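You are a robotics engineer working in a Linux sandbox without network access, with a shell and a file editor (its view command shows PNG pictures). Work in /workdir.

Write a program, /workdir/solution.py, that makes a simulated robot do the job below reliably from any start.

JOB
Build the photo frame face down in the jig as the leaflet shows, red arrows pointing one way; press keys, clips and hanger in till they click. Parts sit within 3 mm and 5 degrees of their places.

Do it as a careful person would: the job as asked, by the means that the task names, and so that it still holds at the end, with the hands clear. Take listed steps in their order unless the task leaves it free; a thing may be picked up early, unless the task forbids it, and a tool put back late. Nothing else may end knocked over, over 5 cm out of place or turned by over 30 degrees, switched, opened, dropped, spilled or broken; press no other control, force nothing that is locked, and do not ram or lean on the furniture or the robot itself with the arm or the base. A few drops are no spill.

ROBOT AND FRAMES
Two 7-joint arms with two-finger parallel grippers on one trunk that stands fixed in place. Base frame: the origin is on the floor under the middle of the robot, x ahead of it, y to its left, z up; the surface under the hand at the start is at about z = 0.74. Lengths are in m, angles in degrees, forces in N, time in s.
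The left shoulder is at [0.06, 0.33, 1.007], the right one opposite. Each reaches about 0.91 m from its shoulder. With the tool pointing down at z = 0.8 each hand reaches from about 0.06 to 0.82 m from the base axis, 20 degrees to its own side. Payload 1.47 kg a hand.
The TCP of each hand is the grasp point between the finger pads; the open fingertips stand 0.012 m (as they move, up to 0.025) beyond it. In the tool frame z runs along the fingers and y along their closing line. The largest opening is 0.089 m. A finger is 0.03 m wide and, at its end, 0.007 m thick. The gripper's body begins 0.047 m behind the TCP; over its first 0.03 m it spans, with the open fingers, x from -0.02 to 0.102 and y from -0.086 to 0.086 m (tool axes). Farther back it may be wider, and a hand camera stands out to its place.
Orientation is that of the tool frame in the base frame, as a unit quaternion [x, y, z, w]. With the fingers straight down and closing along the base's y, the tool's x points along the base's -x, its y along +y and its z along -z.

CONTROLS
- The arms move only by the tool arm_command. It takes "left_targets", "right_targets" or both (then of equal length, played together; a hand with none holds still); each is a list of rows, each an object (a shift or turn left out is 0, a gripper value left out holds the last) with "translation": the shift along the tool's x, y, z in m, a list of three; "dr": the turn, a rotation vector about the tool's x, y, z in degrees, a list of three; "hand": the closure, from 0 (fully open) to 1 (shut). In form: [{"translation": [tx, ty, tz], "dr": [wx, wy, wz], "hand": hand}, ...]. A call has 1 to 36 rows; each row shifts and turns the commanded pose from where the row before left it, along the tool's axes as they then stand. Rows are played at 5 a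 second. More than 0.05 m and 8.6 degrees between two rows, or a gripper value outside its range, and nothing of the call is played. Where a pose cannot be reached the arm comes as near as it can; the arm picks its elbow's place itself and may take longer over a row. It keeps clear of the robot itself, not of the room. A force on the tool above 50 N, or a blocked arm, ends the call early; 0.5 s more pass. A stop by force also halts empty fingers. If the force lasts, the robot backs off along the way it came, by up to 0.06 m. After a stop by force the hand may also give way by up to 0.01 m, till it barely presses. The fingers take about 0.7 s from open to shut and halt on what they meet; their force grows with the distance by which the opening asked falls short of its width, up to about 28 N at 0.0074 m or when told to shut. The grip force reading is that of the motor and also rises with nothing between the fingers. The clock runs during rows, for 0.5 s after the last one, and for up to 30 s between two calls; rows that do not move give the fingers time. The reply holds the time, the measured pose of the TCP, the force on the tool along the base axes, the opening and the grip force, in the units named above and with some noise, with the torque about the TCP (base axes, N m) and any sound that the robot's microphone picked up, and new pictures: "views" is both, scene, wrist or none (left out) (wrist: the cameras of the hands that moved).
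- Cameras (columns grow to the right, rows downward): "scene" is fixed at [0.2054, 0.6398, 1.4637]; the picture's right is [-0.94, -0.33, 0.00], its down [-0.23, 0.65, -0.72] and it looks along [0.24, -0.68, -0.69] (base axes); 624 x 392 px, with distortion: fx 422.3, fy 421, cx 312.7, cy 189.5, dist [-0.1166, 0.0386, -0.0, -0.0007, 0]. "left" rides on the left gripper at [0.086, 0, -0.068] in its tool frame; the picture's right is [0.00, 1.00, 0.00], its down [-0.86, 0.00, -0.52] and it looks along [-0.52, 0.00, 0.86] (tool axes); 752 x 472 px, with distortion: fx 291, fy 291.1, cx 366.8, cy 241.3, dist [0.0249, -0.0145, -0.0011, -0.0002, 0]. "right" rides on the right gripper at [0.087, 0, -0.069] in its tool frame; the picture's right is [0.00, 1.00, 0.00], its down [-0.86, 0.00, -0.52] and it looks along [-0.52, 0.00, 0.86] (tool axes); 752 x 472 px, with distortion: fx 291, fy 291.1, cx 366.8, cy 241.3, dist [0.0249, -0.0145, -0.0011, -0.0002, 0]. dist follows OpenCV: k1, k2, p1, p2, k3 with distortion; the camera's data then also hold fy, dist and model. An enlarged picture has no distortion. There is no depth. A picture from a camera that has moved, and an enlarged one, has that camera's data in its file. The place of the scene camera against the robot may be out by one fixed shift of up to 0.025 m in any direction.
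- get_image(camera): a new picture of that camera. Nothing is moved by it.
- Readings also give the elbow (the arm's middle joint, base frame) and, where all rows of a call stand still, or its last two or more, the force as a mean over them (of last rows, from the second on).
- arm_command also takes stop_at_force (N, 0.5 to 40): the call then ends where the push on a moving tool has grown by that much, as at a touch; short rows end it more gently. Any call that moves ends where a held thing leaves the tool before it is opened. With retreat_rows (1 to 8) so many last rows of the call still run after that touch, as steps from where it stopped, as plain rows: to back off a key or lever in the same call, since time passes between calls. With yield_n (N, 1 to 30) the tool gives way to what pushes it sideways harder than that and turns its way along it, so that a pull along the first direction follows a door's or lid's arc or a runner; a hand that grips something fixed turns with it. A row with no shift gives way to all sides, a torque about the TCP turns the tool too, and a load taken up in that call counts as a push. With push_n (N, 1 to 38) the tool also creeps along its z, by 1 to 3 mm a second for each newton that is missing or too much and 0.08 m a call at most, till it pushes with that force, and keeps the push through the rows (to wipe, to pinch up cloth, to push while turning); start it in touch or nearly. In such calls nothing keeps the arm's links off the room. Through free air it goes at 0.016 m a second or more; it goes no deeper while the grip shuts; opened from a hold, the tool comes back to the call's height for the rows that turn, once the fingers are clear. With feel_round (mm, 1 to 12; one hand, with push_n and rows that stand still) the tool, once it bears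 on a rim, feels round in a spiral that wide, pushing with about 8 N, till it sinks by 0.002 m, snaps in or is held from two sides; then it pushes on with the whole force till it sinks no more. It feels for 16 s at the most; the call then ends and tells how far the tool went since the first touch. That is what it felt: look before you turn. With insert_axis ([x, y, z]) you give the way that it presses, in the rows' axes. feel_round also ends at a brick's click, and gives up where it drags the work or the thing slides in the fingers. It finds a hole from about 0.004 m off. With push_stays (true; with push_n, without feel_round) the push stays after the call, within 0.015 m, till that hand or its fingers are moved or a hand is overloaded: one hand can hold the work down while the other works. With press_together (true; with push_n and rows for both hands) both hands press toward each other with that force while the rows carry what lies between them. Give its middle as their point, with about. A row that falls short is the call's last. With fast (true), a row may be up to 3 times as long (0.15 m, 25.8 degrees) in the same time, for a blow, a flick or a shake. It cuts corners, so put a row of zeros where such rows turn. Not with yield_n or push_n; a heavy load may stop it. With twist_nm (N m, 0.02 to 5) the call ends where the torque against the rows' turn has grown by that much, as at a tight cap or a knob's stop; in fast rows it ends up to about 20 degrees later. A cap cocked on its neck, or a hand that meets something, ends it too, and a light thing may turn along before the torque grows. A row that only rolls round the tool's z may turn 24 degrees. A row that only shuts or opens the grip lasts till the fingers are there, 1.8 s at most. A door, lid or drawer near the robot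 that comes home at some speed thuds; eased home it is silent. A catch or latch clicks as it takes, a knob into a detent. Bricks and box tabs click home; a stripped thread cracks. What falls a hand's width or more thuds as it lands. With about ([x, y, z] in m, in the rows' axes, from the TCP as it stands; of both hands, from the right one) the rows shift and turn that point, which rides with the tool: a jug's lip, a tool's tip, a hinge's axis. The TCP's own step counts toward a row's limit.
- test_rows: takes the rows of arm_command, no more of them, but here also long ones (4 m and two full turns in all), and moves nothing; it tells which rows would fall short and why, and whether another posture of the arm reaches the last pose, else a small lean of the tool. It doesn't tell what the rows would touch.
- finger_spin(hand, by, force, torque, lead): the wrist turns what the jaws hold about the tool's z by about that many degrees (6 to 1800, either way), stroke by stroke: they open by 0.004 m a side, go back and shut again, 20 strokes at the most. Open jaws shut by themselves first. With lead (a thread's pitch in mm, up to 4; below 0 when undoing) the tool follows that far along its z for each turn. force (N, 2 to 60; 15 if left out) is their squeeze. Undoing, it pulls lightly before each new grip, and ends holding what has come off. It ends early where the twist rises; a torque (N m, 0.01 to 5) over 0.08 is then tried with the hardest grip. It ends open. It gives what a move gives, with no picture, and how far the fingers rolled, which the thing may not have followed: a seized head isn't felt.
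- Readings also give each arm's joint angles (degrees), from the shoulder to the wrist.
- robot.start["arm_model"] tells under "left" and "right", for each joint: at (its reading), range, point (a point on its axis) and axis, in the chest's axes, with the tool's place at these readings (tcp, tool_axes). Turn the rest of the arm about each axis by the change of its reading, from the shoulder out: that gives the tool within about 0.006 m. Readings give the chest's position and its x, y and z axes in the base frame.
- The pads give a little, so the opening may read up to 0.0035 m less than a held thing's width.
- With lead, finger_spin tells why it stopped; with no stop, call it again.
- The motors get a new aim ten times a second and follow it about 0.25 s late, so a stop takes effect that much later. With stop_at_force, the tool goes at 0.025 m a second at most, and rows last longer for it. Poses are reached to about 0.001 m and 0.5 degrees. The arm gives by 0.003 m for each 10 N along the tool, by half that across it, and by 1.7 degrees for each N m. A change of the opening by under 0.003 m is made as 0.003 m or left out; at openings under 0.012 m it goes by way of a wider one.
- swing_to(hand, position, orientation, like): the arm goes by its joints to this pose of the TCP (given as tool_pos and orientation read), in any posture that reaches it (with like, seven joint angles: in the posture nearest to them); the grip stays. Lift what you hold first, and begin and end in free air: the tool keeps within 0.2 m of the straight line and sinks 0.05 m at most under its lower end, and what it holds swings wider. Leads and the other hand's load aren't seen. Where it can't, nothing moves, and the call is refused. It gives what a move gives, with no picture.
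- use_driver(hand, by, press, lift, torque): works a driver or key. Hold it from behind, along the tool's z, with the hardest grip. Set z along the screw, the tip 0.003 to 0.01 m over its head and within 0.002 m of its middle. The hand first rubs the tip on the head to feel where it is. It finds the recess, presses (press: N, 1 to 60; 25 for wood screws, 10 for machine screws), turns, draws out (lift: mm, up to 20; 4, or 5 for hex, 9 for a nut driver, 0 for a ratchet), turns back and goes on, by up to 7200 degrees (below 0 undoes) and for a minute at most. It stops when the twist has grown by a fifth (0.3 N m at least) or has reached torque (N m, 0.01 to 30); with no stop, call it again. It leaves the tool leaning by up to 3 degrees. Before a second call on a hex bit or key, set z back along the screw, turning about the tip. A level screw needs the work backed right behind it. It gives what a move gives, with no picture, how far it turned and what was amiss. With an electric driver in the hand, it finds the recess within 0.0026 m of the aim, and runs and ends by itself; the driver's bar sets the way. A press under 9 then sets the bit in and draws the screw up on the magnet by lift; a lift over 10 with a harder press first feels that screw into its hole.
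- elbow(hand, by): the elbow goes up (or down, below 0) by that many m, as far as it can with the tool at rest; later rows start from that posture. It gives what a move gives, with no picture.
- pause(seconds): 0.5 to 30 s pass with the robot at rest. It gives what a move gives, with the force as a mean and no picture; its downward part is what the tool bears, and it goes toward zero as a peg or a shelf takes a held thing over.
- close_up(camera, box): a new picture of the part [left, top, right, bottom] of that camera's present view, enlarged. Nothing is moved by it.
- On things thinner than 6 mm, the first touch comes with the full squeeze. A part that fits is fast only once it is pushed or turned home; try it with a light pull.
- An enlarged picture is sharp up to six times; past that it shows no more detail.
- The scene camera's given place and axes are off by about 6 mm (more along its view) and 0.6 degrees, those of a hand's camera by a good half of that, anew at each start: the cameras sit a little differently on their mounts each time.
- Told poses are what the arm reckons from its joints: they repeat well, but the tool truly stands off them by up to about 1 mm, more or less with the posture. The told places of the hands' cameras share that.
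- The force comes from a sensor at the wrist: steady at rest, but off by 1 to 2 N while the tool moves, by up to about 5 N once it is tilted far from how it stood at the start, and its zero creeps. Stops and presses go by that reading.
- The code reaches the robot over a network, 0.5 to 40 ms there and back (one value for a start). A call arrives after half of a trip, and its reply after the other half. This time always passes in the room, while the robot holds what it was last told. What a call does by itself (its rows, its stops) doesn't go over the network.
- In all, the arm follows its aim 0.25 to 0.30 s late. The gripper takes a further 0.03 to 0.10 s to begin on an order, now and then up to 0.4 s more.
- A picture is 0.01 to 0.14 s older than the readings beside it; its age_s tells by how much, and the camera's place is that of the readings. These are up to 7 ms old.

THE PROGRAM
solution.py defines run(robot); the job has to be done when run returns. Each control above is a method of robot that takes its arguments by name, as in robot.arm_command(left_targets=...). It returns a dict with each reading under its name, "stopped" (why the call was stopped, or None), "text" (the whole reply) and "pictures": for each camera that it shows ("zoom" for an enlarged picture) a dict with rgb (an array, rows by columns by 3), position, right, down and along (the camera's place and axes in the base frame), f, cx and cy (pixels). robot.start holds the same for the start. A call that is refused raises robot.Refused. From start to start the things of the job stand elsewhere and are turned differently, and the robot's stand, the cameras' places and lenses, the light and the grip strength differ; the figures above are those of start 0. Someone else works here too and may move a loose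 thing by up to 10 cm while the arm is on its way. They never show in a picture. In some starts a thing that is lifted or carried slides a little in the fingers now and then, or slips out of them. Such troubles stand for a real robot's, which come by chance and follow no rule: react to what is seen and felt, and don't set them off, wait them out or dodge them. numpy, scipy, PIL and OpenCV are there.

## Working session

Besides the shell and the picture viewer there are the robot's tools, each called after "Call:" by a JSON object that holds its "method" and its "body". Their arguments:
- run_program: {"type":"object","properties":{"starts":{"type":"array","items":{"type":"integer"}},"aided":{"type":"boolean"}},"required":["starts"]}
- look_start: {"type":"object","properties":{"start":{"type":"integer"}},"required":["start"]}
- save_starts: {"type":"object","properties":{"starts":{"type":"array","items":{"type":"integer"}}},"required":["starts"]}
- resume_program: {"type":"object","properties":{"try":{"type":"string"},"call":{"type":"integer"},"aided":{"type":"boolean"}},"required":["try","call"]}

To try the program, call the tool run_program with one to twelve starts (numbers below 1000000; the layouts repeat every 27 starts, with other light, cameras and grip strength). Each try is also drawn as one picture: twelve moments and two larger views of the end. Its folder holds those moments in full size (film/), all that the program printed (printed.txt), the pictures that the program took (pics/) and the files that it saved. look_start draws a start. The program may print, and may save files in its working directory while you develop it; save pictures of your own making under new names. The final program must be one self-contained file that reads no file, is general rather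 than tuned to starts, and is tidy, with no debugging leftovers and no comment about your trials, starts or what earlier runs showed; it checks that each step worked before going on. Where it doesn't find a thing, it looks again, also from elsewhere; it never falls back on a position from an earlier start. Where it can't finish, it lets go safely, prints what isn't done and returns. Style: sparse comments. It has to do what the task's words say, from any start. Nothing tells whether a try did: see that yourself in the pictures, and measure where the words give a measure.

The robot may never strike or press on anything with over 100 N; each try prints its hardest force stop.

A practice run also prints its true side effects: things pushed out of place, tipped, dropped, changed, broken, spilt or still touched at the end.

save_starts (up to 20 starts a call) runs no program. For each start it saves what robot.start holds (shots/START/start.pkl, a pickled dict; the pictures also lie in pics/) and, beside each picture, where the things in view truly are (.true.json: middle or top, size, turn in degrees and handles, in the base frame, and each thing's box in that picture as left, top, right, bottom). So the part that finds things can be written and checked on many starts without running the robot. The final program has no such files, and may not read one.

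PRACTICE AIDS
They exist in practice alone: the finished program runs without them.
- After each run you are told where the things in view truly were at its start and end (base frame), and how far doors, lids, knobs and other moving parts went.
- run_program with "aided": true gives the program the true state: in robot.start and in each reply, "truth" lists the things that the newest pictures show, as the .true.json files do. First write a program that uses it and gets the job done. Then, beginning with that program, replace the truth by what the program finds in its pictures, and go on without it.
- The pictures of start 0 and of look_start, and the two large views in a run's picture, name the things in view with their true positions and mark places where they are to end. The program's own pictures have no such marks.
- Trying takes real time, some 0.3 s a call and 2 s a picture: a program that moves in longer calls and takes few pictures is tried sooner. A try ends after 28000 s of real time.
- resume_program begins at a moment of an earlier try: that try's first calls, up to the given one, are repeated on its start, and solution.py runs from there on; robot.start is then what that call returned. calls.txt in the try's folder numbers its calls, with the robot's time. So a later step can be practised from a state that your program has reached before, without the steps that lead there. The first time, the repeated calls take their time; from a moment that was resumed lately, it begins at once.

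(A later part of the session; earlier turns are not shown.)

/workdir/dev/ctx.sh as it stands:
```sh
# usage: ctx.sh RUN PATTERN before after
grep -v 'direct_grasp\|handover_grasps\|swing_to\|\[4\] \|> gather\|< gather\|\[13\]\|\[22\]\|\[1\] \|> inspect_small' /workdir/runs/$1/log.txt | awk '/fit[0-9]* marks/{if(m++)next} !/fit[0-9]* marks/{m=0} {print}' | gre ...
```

View /workdir/runs/052_start303/film.png

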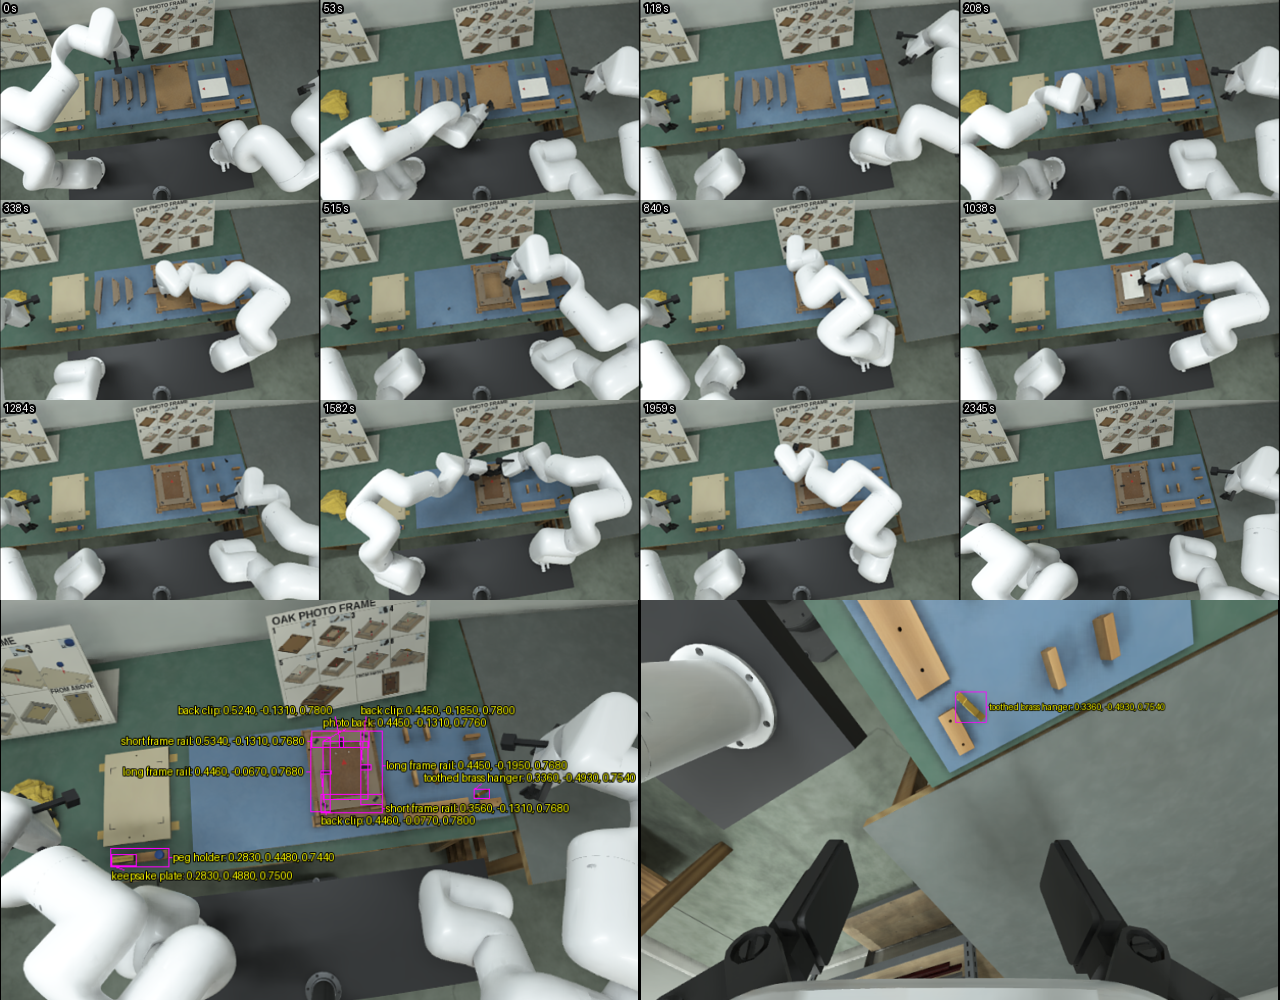

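```bash
cd /workdir && cat dev/slips.py; python3 dev/slips.py 2>&1 | tail -120 | cut -c1-200
```

```text
import glob,re,sys
import numpy as np
np.set_printoptions(precision=0,suppress=True)
def vec(s): return np.array(s.split(),float)
for f in sorted(glob.glob('/workdir/runs/0[2-9][0-9]_start*/log.txt')):
    if int(f.split('/')[-2][:3])<26: continue
    L=open(f).read().split('\n');calls={}
    for l in open(f.replace('log.txt','calls.txt')):
        p=l.split()
        if len(p)>2 and p[0].isdigit(): calls[int(p[0])]=float(p[1])
    for i,l in enumerate(L):
        if 'slipped out' in l:
            j=next((j for j in range(i,0,-1) if re.match(r'\s*> (pick|take_sheet)',L[j])),None)
            if j is None: continue
            lift=next((x for x in L[j:i] if '[12]' in x),None);stop=next((x for x in L[j:i][::-1] if 'left the tool' in x),None)
            g=re.search(r'w([\d.]+)',L[j]);ho=any('> hand_over' in x for x in L[j:i]);put=any('> put_' in x for x in L[j:i])
            def pos(x): m=re.search(r'# (\d+) \w +\[[\d. ]*\] \[([^\]]*)\]',x);return int(m[1]),vec(m[2])
            s=''
            if lift and stop:
                (a,P),(b,Q)=pos(lift),pos(stop);s=f"calls+{b-a} dt {calls.get(b,0)-calls.get(a,0):.1f} moved {Q-P} z{Q[2]:.0f} {'thud' if 'thud' in stop else ''} row {re.search(r'in row (.d*.)',stop)[1] if 'in row' in stop else ''}"
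            nx=next((x for x in L[i:] if re.match(r'\s*< inspect_(small|fallen) <',x) or x.startswith('> pick')),'')
            ex=next((x for x in L[i:i+3] if re.match(r'\s*> inspect_(small|fallen)',x)),'')
            def p3(x):
                m=re.search(r'\[([-\d. ]+)\]',x);return vec(m[1]) if m else np.zeros(3)*np.nan
            print(f.split('/')[-2],l.split('the ')[1].split(' slipped')[0],g and g[1],'HO'*ho,'PUT'*put,s,'| from',p3(L[j]),'exp',p3(ex),'found',p3(nx))
028_start118 key 9.7  PUT  | from [-80. 390.   5.] exp [ 36. 145.   5.] found [ -3. 216.   9.]
028_start121 long rail 30.0  PUT  | from [ 10. 165.  11.] exp [nan nan nan] found [ 11. 381.  11.]
028_start121 long rail 30.0  PUT  | from [ 11. 381.  11.] exp [nan nan nan] found [ -4. -69.  26.]
028_start121 short rail 30.0  PUT  | from [ 10. 309.  11.] exp [nan nan nan] found [-20. 192.  11.]
029_start138 clip 3.4 HO PUT  | from [-142.  180.    5.] exp [-2. 53.  5.] found [ 18. -22.  33.]
029_start138 clip 3.4 HO   | from [-213. -378.   -2.] exp [-173. -325.    5.] found [-200. -392.   -4.]
029_start140 long rail 30.0  PUT  | from [ 10. 165.  10.] exp [nan nan nan] found [ 10. 381.  10.]
029_start140 long rail 30.0    | from [ 10. 381.  10.] exp [nan nan nan] found [36. -4. 19.]
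029_start140 clip 3.4 HO PUT  | from [ -97. -376.    5.] exp [-99.   8.   5.] found [-81.   6.  34.]
029_start145 clip 3.4 HO   | from [-201. -280.    1.] exp [-131. -161.    5.] found [-146. -215.   16.]
029_start145 clip 3.4    | from [-146. -215.   16.] exp [-146. -215.    5.] found [-135. -220.   15.]
029_start151 clip 3.4 HO PUT  | from [-176. -312.    5.] exp [-72.   4.   5.] found [-72.  -2.  16.]
029_start152 clip 3.4 HO   | from [-208.  -80.   -4.] exp [-130.  -55.    5.] found [-159.  -56.    5.]
029_start153 key 9.7 HO   | from [-74. 140.   7.] exp [-67. 121.   5.] found [-68. 118.   7.]
029_start153 clip 3.4 HO PUT  | from [ -59. -155.    5.] exp [-4. -3.  5.] found [-61. -28.  26.]
029_start154 short rail 30.0    | from [ 10. 309.  11.] exp [nan nan nan] found [ 10. 312.  10.]
029_start154 hanger 46.0 HO   | from [-150. -418.    4.] exp [-103. -258.    5.] found [ -76. -287.    5.]
029_start158 clip 4.9    | from [-125. -292.   12.] exp [-122. -293.    5.] found [-135. -290.   15.]
029_start159 long rail 30.0  PUT  | from [140. 405.  11.] exp [nan nan nan] found [29. 51. 26.]
029_start159 short rail 30.0    | from [  9. 237.  11.] exp [nan nan nan] found [ 77. 316.  10.]
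030_start163 clip 3.4 HO   | from [ 119. -386.    4.] exp [  78. -281.    5.] found [  97. -344.    5.]
030_start178 short rail 30.0  PUT  | from [ 11. 310.  11.] exp [nan nan nan] found [ -9. 244.  11.]
030_start178 key 9.7  PUT  | from [-143.  381.    6.] exp [-127.  -32.   14.] found [-149.  -12.    5.]
030_start178 clip 4.9    | from [-147.  177.    6.] exp [-148.  176.    5.] found [-157.  193.    5.]
030_start185 short rail 30.0  PUT  | from [ 56. 308.  11.] exp [nan nan nan] found [nan nan nan]
032_start201 short rail 30.0    | from [ 10. 309.  10.] exp [ 10. 309.   4.] found [ 10. 309.  11.]
032_start202 clip 3.4    | from [-203. -126.   -3.] exp [-203. -128.   -4.] found [-183. -125.    4.]
032_start208 clip 26.8    | from [-132. -342.    5.] exp [-132. -339.    4.] found [-128. -344.    4.]
032_start212 clip 4.9  PUT  | from [-123. -292.   11.] exp [ -75. -178.    4.] found [  47. -130.    5.]
038_start218 long rail 30.0  PUT calls+2 dt 4.4 moved [  -8. -197.   43.] z839  row 12 | from [-34. 446.  11.] exp [-41. 245.  25.] found [nan nan nan]
038_start239 clip 4.9   calls+5 dt 14.9 moved [14. 92. 92.] z879  row 14 | from [-127. -291.   12.] exp [nan nan nan] found [ -92. -199.    5.]
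038_start239 clip 3.4 HO PUT calls+25 dt 36.2 moved [-20. 185.  87.] z872  row 8  | from [  23. -184.    6.] exp [20. -3. 34.] found [-74.  -4.  34.]
038_start239 clip 19.1   calls+2 dt 4.4 moved [ 32. 263.  90.] z873  row 11 | from [ -93. -198.    4.] exp [-60.  64.  35.] found [-12.  -2.  34.]
046_start246 clip 3.4 HO  calls+2 dt 4.0 moved [43. 82. 52.] z828 thud row 9  | from [-212. -378.   -4.] exp [-152. -292.   15.] found [-124. -444.   -7.]
046_start256 short rail 30.0  PUT calls+2 dt 3.5 moved [ -41. -146.   43.] z841  row 6  | from [ 10. 310.  10.] exp [-30. 165.   4.] found [-13. 225.  10.]
046_start256 key 9.7  PUT calls+2 dt 4.2 moved [  28. -255.   44.] z833  row 11 | from [-179.  429.    7.] exp [-147.  170.    4.] found [-202.  171.   -1.]
046_start266 long rail 30.0  PUT calls+2 dt 4.2 moved [  25. -325.   57.] z853  row 11 | from [-75. 388.  10.] exp [-50.  64.  15.] found [  0. -64.  19.]
046_start269 clip 3.4 HO PUT calls+23 dt 35.2 moved [-94. 131.  72.] z861  row 5  | from [  69. -128.    5.] exp [-31.  -1.  34.] found [-154.  -11.    5.]
046_start269 clip 3.4    | from [-170.   16.    5.] exp [-169.   16.    4.] found [-144.   -3.    5.]
048_start271 key 9.7  PUT calls+2 dt 5.1 moved [ -32. -228.   47.] z835  row 16 | from [ 99. 426.   7.] exp [ 71. 192.   5.] found [ 42. 225.   7.]
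048_start272 long rail 30.0  PUT calls+5 dt 8.9 moved [  35. -378.   46.] z842  row 4  | from [-33. 447.  10.] exp [-2. 63. 14.] found [-1. 52. 20.]
048_start272 long rail 30.0  PUT calls+2 dt 3.0 moved [-50.  10.  45.] z849  row 4  | from [-1. 52. 20.] exp [-51.  65.  15.] found [-43.  61.  28.]
048_start272 short rail 30.0  PUT calls+2 dt 3.6 moved [ 34. -80.  44.] z840  row 8  | from [ 10. 237.  12.] exp [ 42. 157.   4.] found [ 35. 179.  10.]
048_start272 key 15.8 HO  calls+2 dt 2.9 moved [ 6. -9. 63.] z848  row 5  | from [-45. 144.   6.] exp [-34. 133.   4.] found [-45. 178.   6.]
048_start274 long rail 30.0  PUT calls+2 dt 3.3 moved [ 29. -68.  39.] z835  row 7  | from [-97. 416.  11.] exp [-67. 347.   4.] found [-76. 378.  11.]
048_start274 clip 3.4 HO PUT calls+20 dt 35.7 moved [ 112. -168.   64.] z848  row 14 | from [-129.  181.    5.] exp [-7.  2. 34.] found [-55. -36.  34.]
048_start274 hanger 8.0   calls+1 dt 1.4 moved [ 0.  0. 36.] z825  row 5  | from [  22. -252.    6.] exp [  22. -252.    4.] found [  22. -251.    6.]
048_start277 short rail 30.0   calls+1 dt 1.8 moved [ 0.  0. 35.] z836  row 5  | from [ 10. 237.  10.] exp [  9. 237.   5.] found [  9. 242.   9.]
048_start277 clip 3.4 HO PUT calls+20 dt 36.9 moved [ 62. 386.  78.] z862  row 10 | from [ -86. -330.    4.] exp [-40.  30.  34.] found [-59.  -7.  33.]
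049_start282 long rail 30.0  PUT calls+2 dt 3.9 moved [ 10. -62.  57.] z854  row 10 | from [ 10. 165.  10.] exp [ 17. 105.   4.] found [  7. 114.  18.]
049_start284 clip 3.4   calls+1 dt 1.6 moved [-1.  0. 34.] z819  row 5  | from [-108. -381.    5.] exp [-109. -383.    5.] found [-111. -377.    3.]
049_start288 short rail 30.0  PUT calls+2 dt 5.5 moved [  77. -179.   55.] z852  row 17 | from [ 10. 237.  11.] exp [84. 61. 34.] found [ 73. 103.  33.]
049_start291 long rail 30.0  PUT calls+2 dt 3.5 moved [  4. -27. 114.] z901 thud row 7  | from [-18. 445.   3.] exp [-12. 420.   4.] found [ 10. 165.  10.]
050_start291 long rail 36.0 HO  calls+2 dt 1.0 moved [ -41. -426.  126.] z909  row 18 | from [ -1. 452.   2.] exp [-49.   1.  14.] found [nan nan nan]
052_start295 back None    | from [  24. -371.   26.] exp [nan nan nan] found [-100. -289.    4.]
052_start295 clip 3.4 HO PUT calls+24 dt 35.9 moved [196. 148.  88.] z863  row 5  | from [-211. -130.   -4.] exp [-37.  -2.  34.] found [ 44. -56.  36.]
052_start295 clip 4.9   calls+1 dt 1.5 moved [-0.  1. 30.] z824  row 5  | from [-137.  185.    6.] exp [-137.  187.    4.] found [-138.  195.    6.]
052_start295 clip 3.4   calls+1 dt 1.8 moved [ 0.  0. 35.] z819  row 5  | from [-135.  171.    4.] exp [-134.  172.    4.] found [-176.  168.    4.]
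052_start295 clip 3.4 HO PUT calls+20 dt 34.8 moved [  91. -164.   90.] z875 thud row 4  | from [-176.  168.    4.] exp [-61.   2.  34.] found [80. 31. 40.]
052_start297 short rail 30.0   calls+0 dt 0.0 moved [0. 0. 0.] z797  row 15 | from [ 10. 308.  10.] exp [ 10. 309.   5.] found [ 10. 310.  10.]
052_start299 long rail 30.0  PUT calls+2 dt 5.1 moved [  18. -106.   56.] z852  row 15 | from [ 10. 165.  11.] exp [25. 62. 14.] found [16. 78. 20.]
052_start299 long rail 30.0   calls+1 dt 1.2 moved [-0. -1. 32.] z838  row 5  | from [16. 78. 20.] exp [15. 77. 14.] found [15. 77. 20.]
052_start300 key 9.7  PUT calls+2 dt 4.7 moved [ 112. -127.   47.] z836  row 13 | from [-101.  288.    6.] exp [ 12. 157.   4.] found [-35. 196.   7.]
052_start300 clip 3.4 HO  calls+2 dt 3.4 moved [16. 72. 37.] z822  row 8  | from [ -80. -347.    4.] exp [ -59. -258.    4.] found [ -71. -345.    4.]
052_start300 clip 3.4 HO  calls+2 dt 3.8 moved [-71. 174.  48.] z833  row 9  | from [ 122. -383.    5.] exp [  41. -193.    4.] found [  97. -345.    4.]
052_start300 clip 3.4   calls+1 dt 1.5 moved [-0.  0. 34.] z820  row 5  | from [  97. -345.    4.] exp [  98. -345.    4.] found [  46. -334.    3.]
052_start302 hanger 8.0  PUT calls+2 dt 6.7 moved [ 26. 235.  66.] z847  row 22 | from [  -1. -439.   -1.] exp [  33. -207.    4.] found [  11. -212.    4.]
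052_start303 long rail 30.0  PUT calls+2 dt 5.4 moved [ -34. -135.   55.] z852  row 16 | from [ 10. 164.  11.] exp [-21.  34.  14.] found [-18.  50.  21.]
052_start303 clip 3.4 HO  calls+2 dt 3.4 moved [ 99. 138.  55.] z834  row 6  | from [-198. -380.   -4.] exp [-100. -226.    5.] found [nan nan nan]
052_start305 clip 3.4 HO PUT calls+23 dt 35.7 moved [188.  31.  61.] z848  row 18 | from [-174.  -28.    5.] exp [ 1. -4. 34.] found [-31.  78.  34.]
052_start305 clip 3.4 HO  calls+2 dt 6.0 moved [  46. -108.   57.] z870  row 21 | from [-31.  78.  34.] exp [40.  5. 34.] found [-60. 112.   5.]
```

```bash
cd /workdir && cat src/h_hands.py; sed -n 1,140p src/g_bench.py
```

```text
# ---------------------------------------------------------------- taking, passing and putting down

def around(T, radius):
    return [T] + [shifted(T, [x, y, 0]) for x, y in arc(radius, span=(0, 300), count=6)]


def refit(model, views, T, sigma, P, frame=None, widest=2.5):
    """Fit a model that is known to lie within a few mm of T, at the scale of the views at the point P."""
    steps = reaches(views[-1], P, *widest * np.array([1, 0.7, 0.45, 0.25, 0.15, 0.08]))
    if len(views) == 1 and frame is None:
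        sigma = (*sigma[:2], 0.05, *sigma[3:])
    return fit(model, views, T, sigma, steps, frame, slack=0.15, within=max(1.3, 0.15 * views[-1].pixels_per_mm(P)))


class Hands(Bench):
    def two_views(self, arm, hover, then, gap, P, span):
        """Arrive at hover by way of a second viewpoint; gives a view of the point P from each."""
        views = []
        arm.tried.append(then[0])
        for way in np.array([-EX, EY, -EY]) @ hover[:3, :3].T:
            if way[2] > -0.6 and not views:
                try:
                    arm.travel(shifted(hover, 0.05 * np.r_[way[:2], max(way[2], 0.2)]), [hover] + then, gap)
                except NoWay:
                    continue
                arm.rest()
                views.append(arm.zoom(P, span))
        arm.travel(hover, then, gap)
        arm.rest()
        return views + [arm.zoom(P, span)]

    def shut_on(self, arm, kind, width):
        arm.set_gap(0, 4)
        least, most = (0.0012, 0.05) if width is None else (width - 0.0022, width + 0.0025)
        if not least < arm.gap < most:
            raise Failed(f"the fingers did not close on the {kind.name}")

    def let_go(self, arm, spare=0.006):
        arm.held = None
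        arm.set_gap(min(arm.gap + spare, OPEN))
        arm.withdraw(-arm.T[:3, 2] * 0.016)

    def rise(self, arm):
        arm.follow([arm.aloft(arm.aim, EZ, arm.gap, 0.005)], step=0.012)

    def close_in(self, arm, T):
        """Move the open fingers along their length to T, stopping at a touch."""
        near = backed(T, 0.024)
        arm.follow([near], step=0.015)
        arm.settle(near)
        if arm.touch(T[:3, 2] * 0.024, 3.5, 0.002):
            if (T[:3, 3] - arm.T[:3, 3]) @ T[:3, 2] > 0.0026:
                arm.hindered.append(T)
                raise Failed("the fingers met something on their way")
            T = shifted(T, T[:3, 2] * ((arm.T[:3, 3] - T[:3, 3]) @ T[:3, 2] - 0.0006))
        arm.settle(T, tries=2)

    def pick(self, part, grasp, rough=False):
        arm, kind = grasp.arm, part.kind
        self.use(arm)
        self.forget(part)
        T = part.T @ grasp.G
        hover = arm.aloft(T, -T[:3, 2], grasp.opening, 0.055)
        views = self.two_views(arm, hover, [T], grasp.opening, part.centre, 0.02 + kind.size.max())
        model = kind.model if part.T[2, 2] > 0.45 else kind.solid
        seen, score = refit(model, views, part.T, (2, 2, 1.2, 1, 1, 1.5), part.centre)
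        for T in around(part.T, 0.0013):
            if score < 0.93:
                rival = refit(model, views, T, (1, 1, 0.8, 1, 1, 1.5), part.centre, widest=1.3)
                seen, score = best_of([(seen, score), rival])
        if score < 0.55:
            raise Failed(f"the {kind.name} is not where it was")
        self.close_in(arm, seen @ grasp.G)
        self.shut_on(arm, kind, None if rough else grasp.width)
        self.take_hold(arm, kind, seen, grasp)
        if arm.touch(EZ * 0.009, 12, 0.0006):
            self.work_loose(arm)
            raise Failed(f"the {kind.name} was stuck")
        self.rise(arm)
        arm.check_hold()

    def work_loose(self, arm):
        """Twist the held part to and fro under a light pull, which may shift the board; let go if it stays fast."""
        self.located = False
        twists = np.degrees(0.007 / arm.held.size.max()) * np.sin(np.linspace(0, 2 * np.pi, 25))
        for _ in range(6):
            arm.check_hold()
            pulling, pivot = raised(arm.aim, 0.003), (arm.T @ arm.in_hand)[:3, 3]
            arm.play([turned(pulling, turn(EZ, twist), pivot) for twist in twists], bearing=True)
            arm.ease()
            if not arm.touch(EZ * 0.009, 12, 0.0006):
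                return
        self.let_go(arm)

    def take_hold(self, arm, kind, seen, grasp):
        """The pads centre the part between them; along them it stays as it was seen."""
        miss = apply(inv(arm.T), (seen @ grasp.G)[:3, 3]) * [1, 0, 1]
        arm.held, arm.in_hand = kind, shifted(inv(grasp.G), miss)

    def look_in_hand(self, arm):
        """See whether the part has slid in the fingers."""
        arm.check_hold()
        kind = arm.held
        centre = apply(arm.in_hand, kind.middle)
        view = arm.zoom(apply(arm.T, centre), 0.012 + kind.size.max() * (1 if kind in SMALL else 2))
        view.blockers = view.blockers.only("own")
        expected, P = view.tool @ arm.in_hand, apply(view.tool, centre)
        if kind in RAILS:
            frame = view.tool
            sigma, widest, good, leeway = (2, 0.1, 1.5, 0.4, 3, 0.4), 2.5, 0.86, 0.015
            starts = [turned(shifted(expected, expected[:3, 0] * d * MM), turn(frame[:3, 1], pitch), P)
                      for d in sorted(range(-80, 81, 5), key=abs) for pitch in (0, -5, 5, -10, 10)]
        else:
            frame = axes(view.tool[:3, 1], P - view.eye)
            sigma, widest, good, leeway = (0.6, 0.1, 0.1, 0.4, 1.5, 0.4), 1.2, 0.75, 0.0018
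            starts = [shifted(expected, frame[:, 0] * d * MM) for d in (0, -2, 2, -4, 4)]
        T, score = expected, 0
        for start in starts:
            slid, rival = refit(kind.model, [view], start, sigma, P, frame, widest)
            if rival > score + (0.03 if kind in RAILS else 0.12):
                T, score = slid, rival
            if score > good:
                break
        if score > 0.35:
            arm.in_hand = inv(view.tool) @ T
        if score < good - 0.4 or norm(apply(T, kind.middle) - P) > leeway:
            raise Failed(f"the {kind.name} has slid in the fingers")

    def set_down(self, arm):
        """Lay what the hand holds on a free patch of the mat, within easy reach of both arms."""
        self.use(arm)
        kind, G = arm.held, inv(arm.in_hand)
        toward_upright = turn(EY, 30 * np.sign(G[2, 0]) * (G[2, 2] < -0.4))
        attitude = np.eye(3) if G[2, 2] < -0.7 else downward(0) @ toward_upright @ arm.in_hand[:3, :3]
        things = self.room.without("ground")
        berth, spare = (0.035, 0.024) if kind in SMALL else (0.018, 0.008)
        spots = [apply(self.J, [x * MM, y * MM, 0]) for x in range(-135, 106, 30) for y in range(-385, 386, 35)]
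        facing = heading(arm.T[:, 0]) - heading(attitude @ G[:3, 0])

        def cost(P):
            patch = P + arc(0.03 + kind.size.max() / 3) @ np.eye(2, 3)
            unseen = not np.any([view.shows(view.project(patch)) for view in self.surveys], 0).all()
            return max(norm(P - a.shoulder) for a in self.arms) + 2 * max(0.38 - P[0], 0) + 0.3 * unseen
        for P in sorted(spots, key=cost):
            for yaw in sorted(range(0, 360, 45), key=lambda a: abs(wrap(a - facing))):
                S = pose(turn(EZ, yaw) @ attitude, P)
                T = raised(S @ G, P[2] - lowest(S @ G, arm.outline(arm.gap)))
                points = apply(T @ arm.in_hand, kind.skin[::7])
                if things.distance(points).min() < berth or hand_room(things, T, arm.gap + spare) < 0.003:
                    continue
                try:
                    arm.travel(arm.aloft(T, EZ, arm.gap), [T])
                except NoWay:
                    continue
                arm.follow([raised(T, 0.025)])
                arm.touch(-EZ * 0.028, 2.5, 0.0015)
                self.last_seen = points.mean(0)
                self.inverted_key = self.last_seen if kind is KEY and G[2, 2] > 0.7 else None
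                self.let_go(arm, spare)
                return self.rise(arm)
        raise NoWay(f"no free place for the {kind.name}")

    def meeting(self, kind, give, take):
        """The part's pose in the air over the jig at which one hand can give it and the other take it."""
        a, b = give.G[:3, 2], take.G[:3, 2]
        across = unit(a - b) * -give.arm.side
        down = a + b if norm(a + b) > 0.1 else take.G[:3, 0]
        upright = axes(across, across * (across @ down) - down).T
        fingers = apply(take.G, EZ * fingertip(take.width))
        rolls = (0, -20, 20, -40) if norm(a + b) > 0.6 else range(-150, 181, 30)
        best = (np.inf, None)
        turns = itertools.product(rolls, (0, 25, -25), (0, 20, -20))
        for roll, yaw, tip in sorted(turns, key=lambda r: abs(r[0]) / 3 + abs(r[1]) + abs(r[2])):
            R = turn(EZ, yaw) @ turn(EX, tip) @ turn(EY, roll) @ upright
            S = pose(R, self.J[:3, 3] + EX * np.clip(0.48 - self.J[0, 3], -0.04, 0.04) - R @ fingers)
            bottom = min(min(lowest(S @ g.G, hand_skin(g.opening)), backed(S @ g.G, 0.25)[2, 3] - 0.09)
                         for g in (give, take))
            S = raised(S, self.J[2, 3] + 0.07 - min(bottom, lowest(S, kind.solid.points)))
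            postures = [g.arm.posture_for([S @ g.G, backed(S @ g.G, 0.06)]) for g in (give, take)]
            if any(q is None or not g.arm.links_clear(q) for g, q in zip((give, take), postures)):
                continue
            apart = cdist(give.arm.balls(postures[0]), take.arm.balls(postures[1])) - Arm.BERTHS - Arm.BERTHS[:, None]
            cost = give.arm.strain(postures[0]) + take.arm.strain(postures[1]) + 3 * (S[2, 3] - self.J[2, 3] - 0.08)
            if apart.min() > 0.02 and cost < best[0]:
                best = (cost, S)
            if best[0] < 0.3:
                break
        return best[1]

    def hand_over(self, give, take, S):
        giver, taker, kind = give.arm, take.arm, give.arm.held
        giver.travel(S @ give.G, [backed(S @ give.G, 0.06)])
        giver.rest()
        giver.check_hold()
        S = self.jig_by[taker] @ inv(self.jig_by[giver]) @ giver.T @ giver.in_hand
        P = apply(S, kind.middle)
        views = self.two_views(taker, backed(S @ take.G, 0.05), [S @ take.G], take.opening, P, 0.025 + kind.size.max())
        model = Solid(kind.solid.pieces) if kind.shade == "dark" else kind.model
        frame = axes(taker.T[:3, 1], P - views[-1].eye)
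        seen, score = refit(model, views, S, (1.5, 1.5, 0.3, 1, 1, 1), P, frame, 3)
        if score < 0.55:
            starts = [shifted(S @ at(yaw=a), giver.T[:3, 2] * d * MM) for a in (0, -8, 8, -16, 16) for d in (0, -2, 2)]
            seen, score = best_of(refit(model, views, T, (1, 1, 0.3, 1, 1, 2), P, frame, 1.5) for T in starts)
        if score < 0.55:
            raise Failed(f"the {kind.name} is not seen in the {giver.name} hand")
        try:
            self.close_in(taker, seen @ take.G)
            self.shut_on(taker, kind, take.width)
        except Failed:
            self.let_go(taker)
            taker.follow([backed(taker.aim, 0.04)])
            raise
        self.take_hold(taker, kind, seen, take)
        self.let_go(giver)
        giver.follow([backed(giver.aim, 0.045)])
        self.use(taker)
        taker.check_hold()

    # ---- choosing how to take a part

    def direct_grasp(self, part, place, grips, margin=0.0015):
        """A grasp in which the part can be both lifted and put in its place."""
        kind, others = part.kind, self.room.without(part)
        goal = raised(self.J @ place, 0.007 * (kind is KEY))
        return part.choose([(g, T) for T in part.poses if T[2, 2] > 0.45
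                            for g in grasps(self.arms, kind, grips, -EZ, [(T, others), (goal, others)], margin)])

    def slanting_grasp(self, key):
        """A grasp on a key that stands on its end, so much aslant that the hand can lay it flat."""
        others = self.room.without(key)
        return key.choose([(g, T) for T in key.poses if abs(T[2, 0]) > 0.9
                           for g in grasps(self.arms, KEY, KEY.grips[1:], unit(-T[2, :3] - 0.8 * EZ), [(T, others)])
                           if g.G[2, 2] < -0.4])

    def handover_grasps(self, part, place):
        """Grasps for one hand to lift the part and the other to take it over, and where they meet."""
        kind, others = part.kind, self.room.without(part)
        goal = raised(self.J @ place, 0.0054 * (kind is KEY))
        for giver in self.arms_for(part.centre):
            pairs = []
            for take in grasps([giver.other], kind, kind.passing[1], -EZ, [(goal, others)])[:4]:
                for T in part.poses:
                    crowded = others.without()
                    for gap in (take.width, take.opening):
                        crowded.put(gap, T @ take.G, [P + 0.002 * np.sign(P - P.mean(0)) for P in hand_blocks(gap)])
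                    gives = grasps([giver], kind, kind.passing[0], -T[2, :3], [(T, crowded)])
                    pairs += [(give, take, T) for give in gives[:3]]
            for give, take, T in sorted(pairs, key=lambda pair: -pair[0].worth - pair[1].worth)[:8]:
                S = self.meeting(kind, give, take)
                if S is not None:
                    part.T = T
                    return give, take, S

    def take(self, part, place):
        """Get the part into a hand that can put it in its place; gives that arm, or None if it was only moved."""
        kind, scenes = part.kind, [(part.T, self.room.without(part))]
        grasp = self.direct_grasp(part, place, kind.grips[:2], 0.003) or self.direct_grasp(part, place, kind.grips[:2])
        if grasp:
            self.pick(part, grasp)
            return grasp.arm
        grasp = kind is KEY and self.slanting_grasp(part)
        if grasp:
            self.pick(part, grasp)
            return self.set_down(grasp.arm)
        plan = part.T[2, 2] < (0.9 if kind in SMALL else 0.45) and self.handover_grasps(part, place)
        if plan:
            self.pick(part, plan[0])
            self.hand_over(*plan)
            return plan[1].arm
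        for grips in (kind.grips, rough_grips(kind, part.T)):
            for grasp in grasps(self.arms, kind, grips, -part.T[2, :3], scenes)[:1]:
                self.pick(part, grasp, rough=True)
                return self.set_down(grasp.arm)
        self.forget(part)
        raise Failed(f"no way to take the {kind.name}")
# ---------------------------------------------------------------- the bench, and looking at it

TABLE_TOP = 0.74
FALL = np.arange(40, -7, -1) * MM


class Part:
    def __init__(self, kind, T):
        self.kind, self.T = kind, T
        self.tries, self.tumbled, self.inverted = 0, abs(T[2, 2]) < 0.99, False

    @property
    def centre(self):
        return apply(self.T, self.kind.middle)

    @property
    def poses(self):
        return [self.T @ twin for twin in self.kind.twins if twin[2, 2] > 0 or not self.inverted]

    def invert(self):
        """Take a key to lie upside down, which does not show."""
        self.T, self.inverted = min(self.poses, key=lambda T: T[2, 2]), True

    def choose(self, options):
        """The best grasp of the options (grasp, pose), if any; its pose becomes the part's."""
        if options:
            grasp, self.T = max(options, key=lambda option: option[0].worth)
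            return grasp


class Bench:
    """room holds what is known to stand on the bench; air holds the wider bounds that free moves keep out of."""

    def __init__(self, robot):
        self.room, self.air = Boxes(), Boxes()
        self.arms = left, right = [Arm(robot, name, self.room, self.air) for name in ("left", "right")]
        left.other, right.other = right, left
        self.air.put("bench", pose(None, EZ * TABLE_TOP), [block((150, 1500), (-1500, 1500), (-200, 60))])
        self.J, self.jig_by, self.located, self.active = None, {}, False, left
        self.loose, self.home, self.dismissed, self.surveys = [], {}, [], []
        self.last_seen = self.inverted_key = None

    def park(self, arm):
        T = pose(downward(-arm.side * 60), [0.3, arm.side * 0.5, TABLE_TOP + 0.28])
        if norm(arm.T[:3, 3] - T[:3, 3]) > 0.02:
            arm.travel(T)

    def use(self, arm):
        """Clear the bench for this arm, and take the jig's place as this arm sees it."""
        self.park(arm.other)
        self.active, self.J = arm, self.jig_by.get(arm, self.J)
        if self.J is not None:
            self.room.put("ground", self.J, GROUND).put("fixtures", self.J, FIXTURES)
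            for name, (kind, place) in self.home.items():
                self.room.put(name, self.J @ place, kind.boxes)

    def arms_for(self, P):
        return sorted(self.arms, key=lambda arm: norm(P - arm.shoulder) - 0.06 * (arm is self.active))

    def remember(self, kind, T):
        part = Part(kind, T)
        if kind is KEY and self.inverted_key is not None and not part.tumbled:
            if norm(part.centre - self.inverted_key) < 0.012:
                part.invert()
        self.loose.append(part)
        self.room.put(part, T, kind.boxes)
        return part

    def forget(self, part):
        self.loose.remove(part)
        self.room.drop(part)
        self.last_seen = part.centre
        self.inverted_key = part.centre if part.inverted else None

    def known(self, kind):
        return [part for part in self.loose if part.kind is kind]

    def placed(self, kinds):
        return [name for name, (kind, _) in self.home.items() if kind in kinds]

    def plausible(self, kind, T):
        """Could a part lie at T without being in something already known?"""
        middle = apply(T, kind.middle)
        if kind in RAILS and self.room.only(*self.loose, *self.home).distance(middle[None])[0] < 0.002:
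            return False
        sunk = self.room.distance(apply(T, kind.skin[::len(kind.skin) // 300])) < -0.0025
        known = [part.centre for part in self.loose] + [apply(self.J @ S, k.middle) for k, S in self.home.values()
                                                        if k is kind]
        return sunk.mean() < (0.15 if kind in SMALL else 0.05) and all(norm(middle - P) > 0.005 for P in known)

    # ---- the jig

    def spot_jig(self):
        """Roughly, the poses of the jig and of the leaflet's foot."""
        for arm, x, y in ((self.arms[0], 0.53, -0.02), (self.arms[1], 0.45, -0.2), (self.arms[0], 0.45, 0.2)):
            self.use(arm)
            arm.travel(arm.eye_pose(np.array([x, y, TABLE_TOP]), -EZ, 0.46, -arm.side * 10, 31), gap=OPEN)
            arm.rest()
            view = arm.look()
            for T in flat_search(view, TABLE_TOP + 0.019, oblong(*JIG_PLATE), range(-90, 90, 3), warmth, 3, 0.004):
                for J in (T, T @ at(yaw=180)):
                    if shows_arrow(view, apply(J, EX * 0.119), 0.015):
                        return raised(J, -0.01), leaflet_foot(view, raised(J, -0.01))
        raise Failed("the jig is not to be seen")

    def fence(self, foot):
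        """Set the bounds for free moves; without the leaflet's foot, all the room behind the board is barred."""
        half = 300 if foot is None else 230
        stand = (self.J @ at(175, 0, -7) if foot is None else foot) @ pose(turn(EY, 25))
        for boxes in (self.room, self.air):
            boxes.put("leaflet", stand, [block((-6, 150), (-half, half), (0, 315))])
        self.air.put("bench", self.J, [block((-260, 900), (-1500, 1500), (-200, 30)), block(*JIG_PLATE, (0, 40)),
                                       block((430, 900), (-1500, 1500), (0, 1500)),
                                       block((190, 900), (540, 1500), (0, 300))])

    def calibrate(self, arm):
        for side in (60, 120, 0, 150):
            arm.travel(pose(downward(-arm.side * side), apply(self.J, [-0.03, 0, 0.075])), gap=OPEN)
            arm.rest(1)
            if arm.calibrate():
                return
        raise Failed(f"the {arm.name} camera does not see its fingers")

    def locate(self):
        """Find the jig with each hand's camera."""
        before = self.jig_by.get(self.arms[0])
        self.J, foot = self.spot_jig()
        self.jig_by.clear()
        self.fence(foot)
        for arm in self.arms[::-1]:
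            self.use(arm)
            if arm.true_mount is arm.mount:
                self.calibrate(arm)
            arm.travel(arm.eye_pose(apply(self.J, EX * 0.05), sight_from(180, 12), 0.3, 0, 10), gap=OPEN)
            arm.rest()
            views = [arm.look()]
            if any(arm.vantage(self.J[:3, 3], sight_from(arm.side * azimuth, tilt), 0.3)
                   for tilt in (35, 25) for azimuth in (130, 100, 70)):
                views.append(arm.look())
            for view in views:
```

```bash
cd /workdir && ls runs/046_start246 | head -20; bash dev/ctx.sh 046_start246 'clip slipped' 8 3 | cut -c1-220; sed -n 955,970p runs/052_start303/calls.txt | cut -c1-200; ls runs/052_start303; grep -n "thud" runs/05*/log.txt runs/04*/log.txt | cut -c1-200 | head -40
```

```text
calls.txt
d.pkl
f.pkl
film
film.png
log.txt
pics
printed.txt
solution.py
 fit167 clip [v128 v129] 0.92 [0.52 -0.86 -0.28] [0.4 -0.5 0.06] 
 fit168 clip [v128 v129] 0.92 [1.16 0.25 -0.25] [0.4 -0.5 0.05] 
 fit170 clip [v128 v129] 0.70 [-0.7 0.94 -1.68] [1.09 -0.67 0.07] 
 # 895 r [3.5] [390.1 -391.6 766. ] [-0.5, 0.9, 0.6] 0.0099 STOP12
 shut 0.0032 [-0.5 0.5 0.2]
 # 899 r [12] [390.2 -391.2 775.5] [-0.4, 0.7, 0.1] 0.0032 
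> hand_over #900 <G right w3.4 0.62 z[-0.96 0. 0.28] in[18.12 0. 21.53]> <G left w4.9 1.64 z[0. -0.17 -0.98] in[5.07 0. 29.45]> T[560. -37. 849.]
 # 901 r [] [433.2 -309.4 827.7] [-0.5, 0.8, 0.4] 0.0 heard: thud, thud|stopped in row 9 (right hand): the held thing left the tool
!!! Looking again: the clip slipped out.
 < inspect_small None 15.7s
 < inspect_small None 15.2s
 < inspect_small None 14.8s
955 1627.7 s arm_command
956 1628.5 s arm_command
957 1629.2 s arm_command
958 1629.9 s arm_command
959 1632.9 s arm_command
960 1633.6 s arm_command
961 1634.3 s arm_command
962 1635.9 s arm_command
963 1639.4 s arm_command
964 1641.1 s arm_command
965 1642.8 s arm_command
966 1643.8 s pause
967 1646.4 s arm_command
968 1647.4 s pause
969 1647.4 s close_up
970 1655.2 s arm_command
calls.txt
d.pkl
f.pkl
film
film.png
log.txt
pics
printed.txt
solution.py
runs/051_start291/log.txt:2: # 3 l  [] [ 491.6  -12.2 1095.9] [0.2, -0.3, -0.2] 0.0887 heard: thud
runs/052_start295/log.txt:753: # 1550 r  [] [473.6 -94.7 875.3] [-0.4, 0.0, -0.5] 0.0 heard: thud|stopped in row 4 (right hand): the held thing left the tool
runs/052_start303/log.txt:498: # 966 r pause [] [ 330.9 -374.6  833.8] [-0.5, 0.3, 0.1] 0.0 heard: thud, thud
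runs/046_start246/log.txt:460: # 901 r  [] [ 433.2 -309.4  827.7] [-0.5, 0.8, 0.4] 0.0 heard: thud, thud|stopped in row 9 (right hand): the held thing left the tool
runs/049_start291/log.txt:53: # 229 l  [] [481.3 398.  901. ] [0.1, -0.1, -0.2] 0.0 heard: thud|stopped in row 7 (left hand): the held thing left the tool
```

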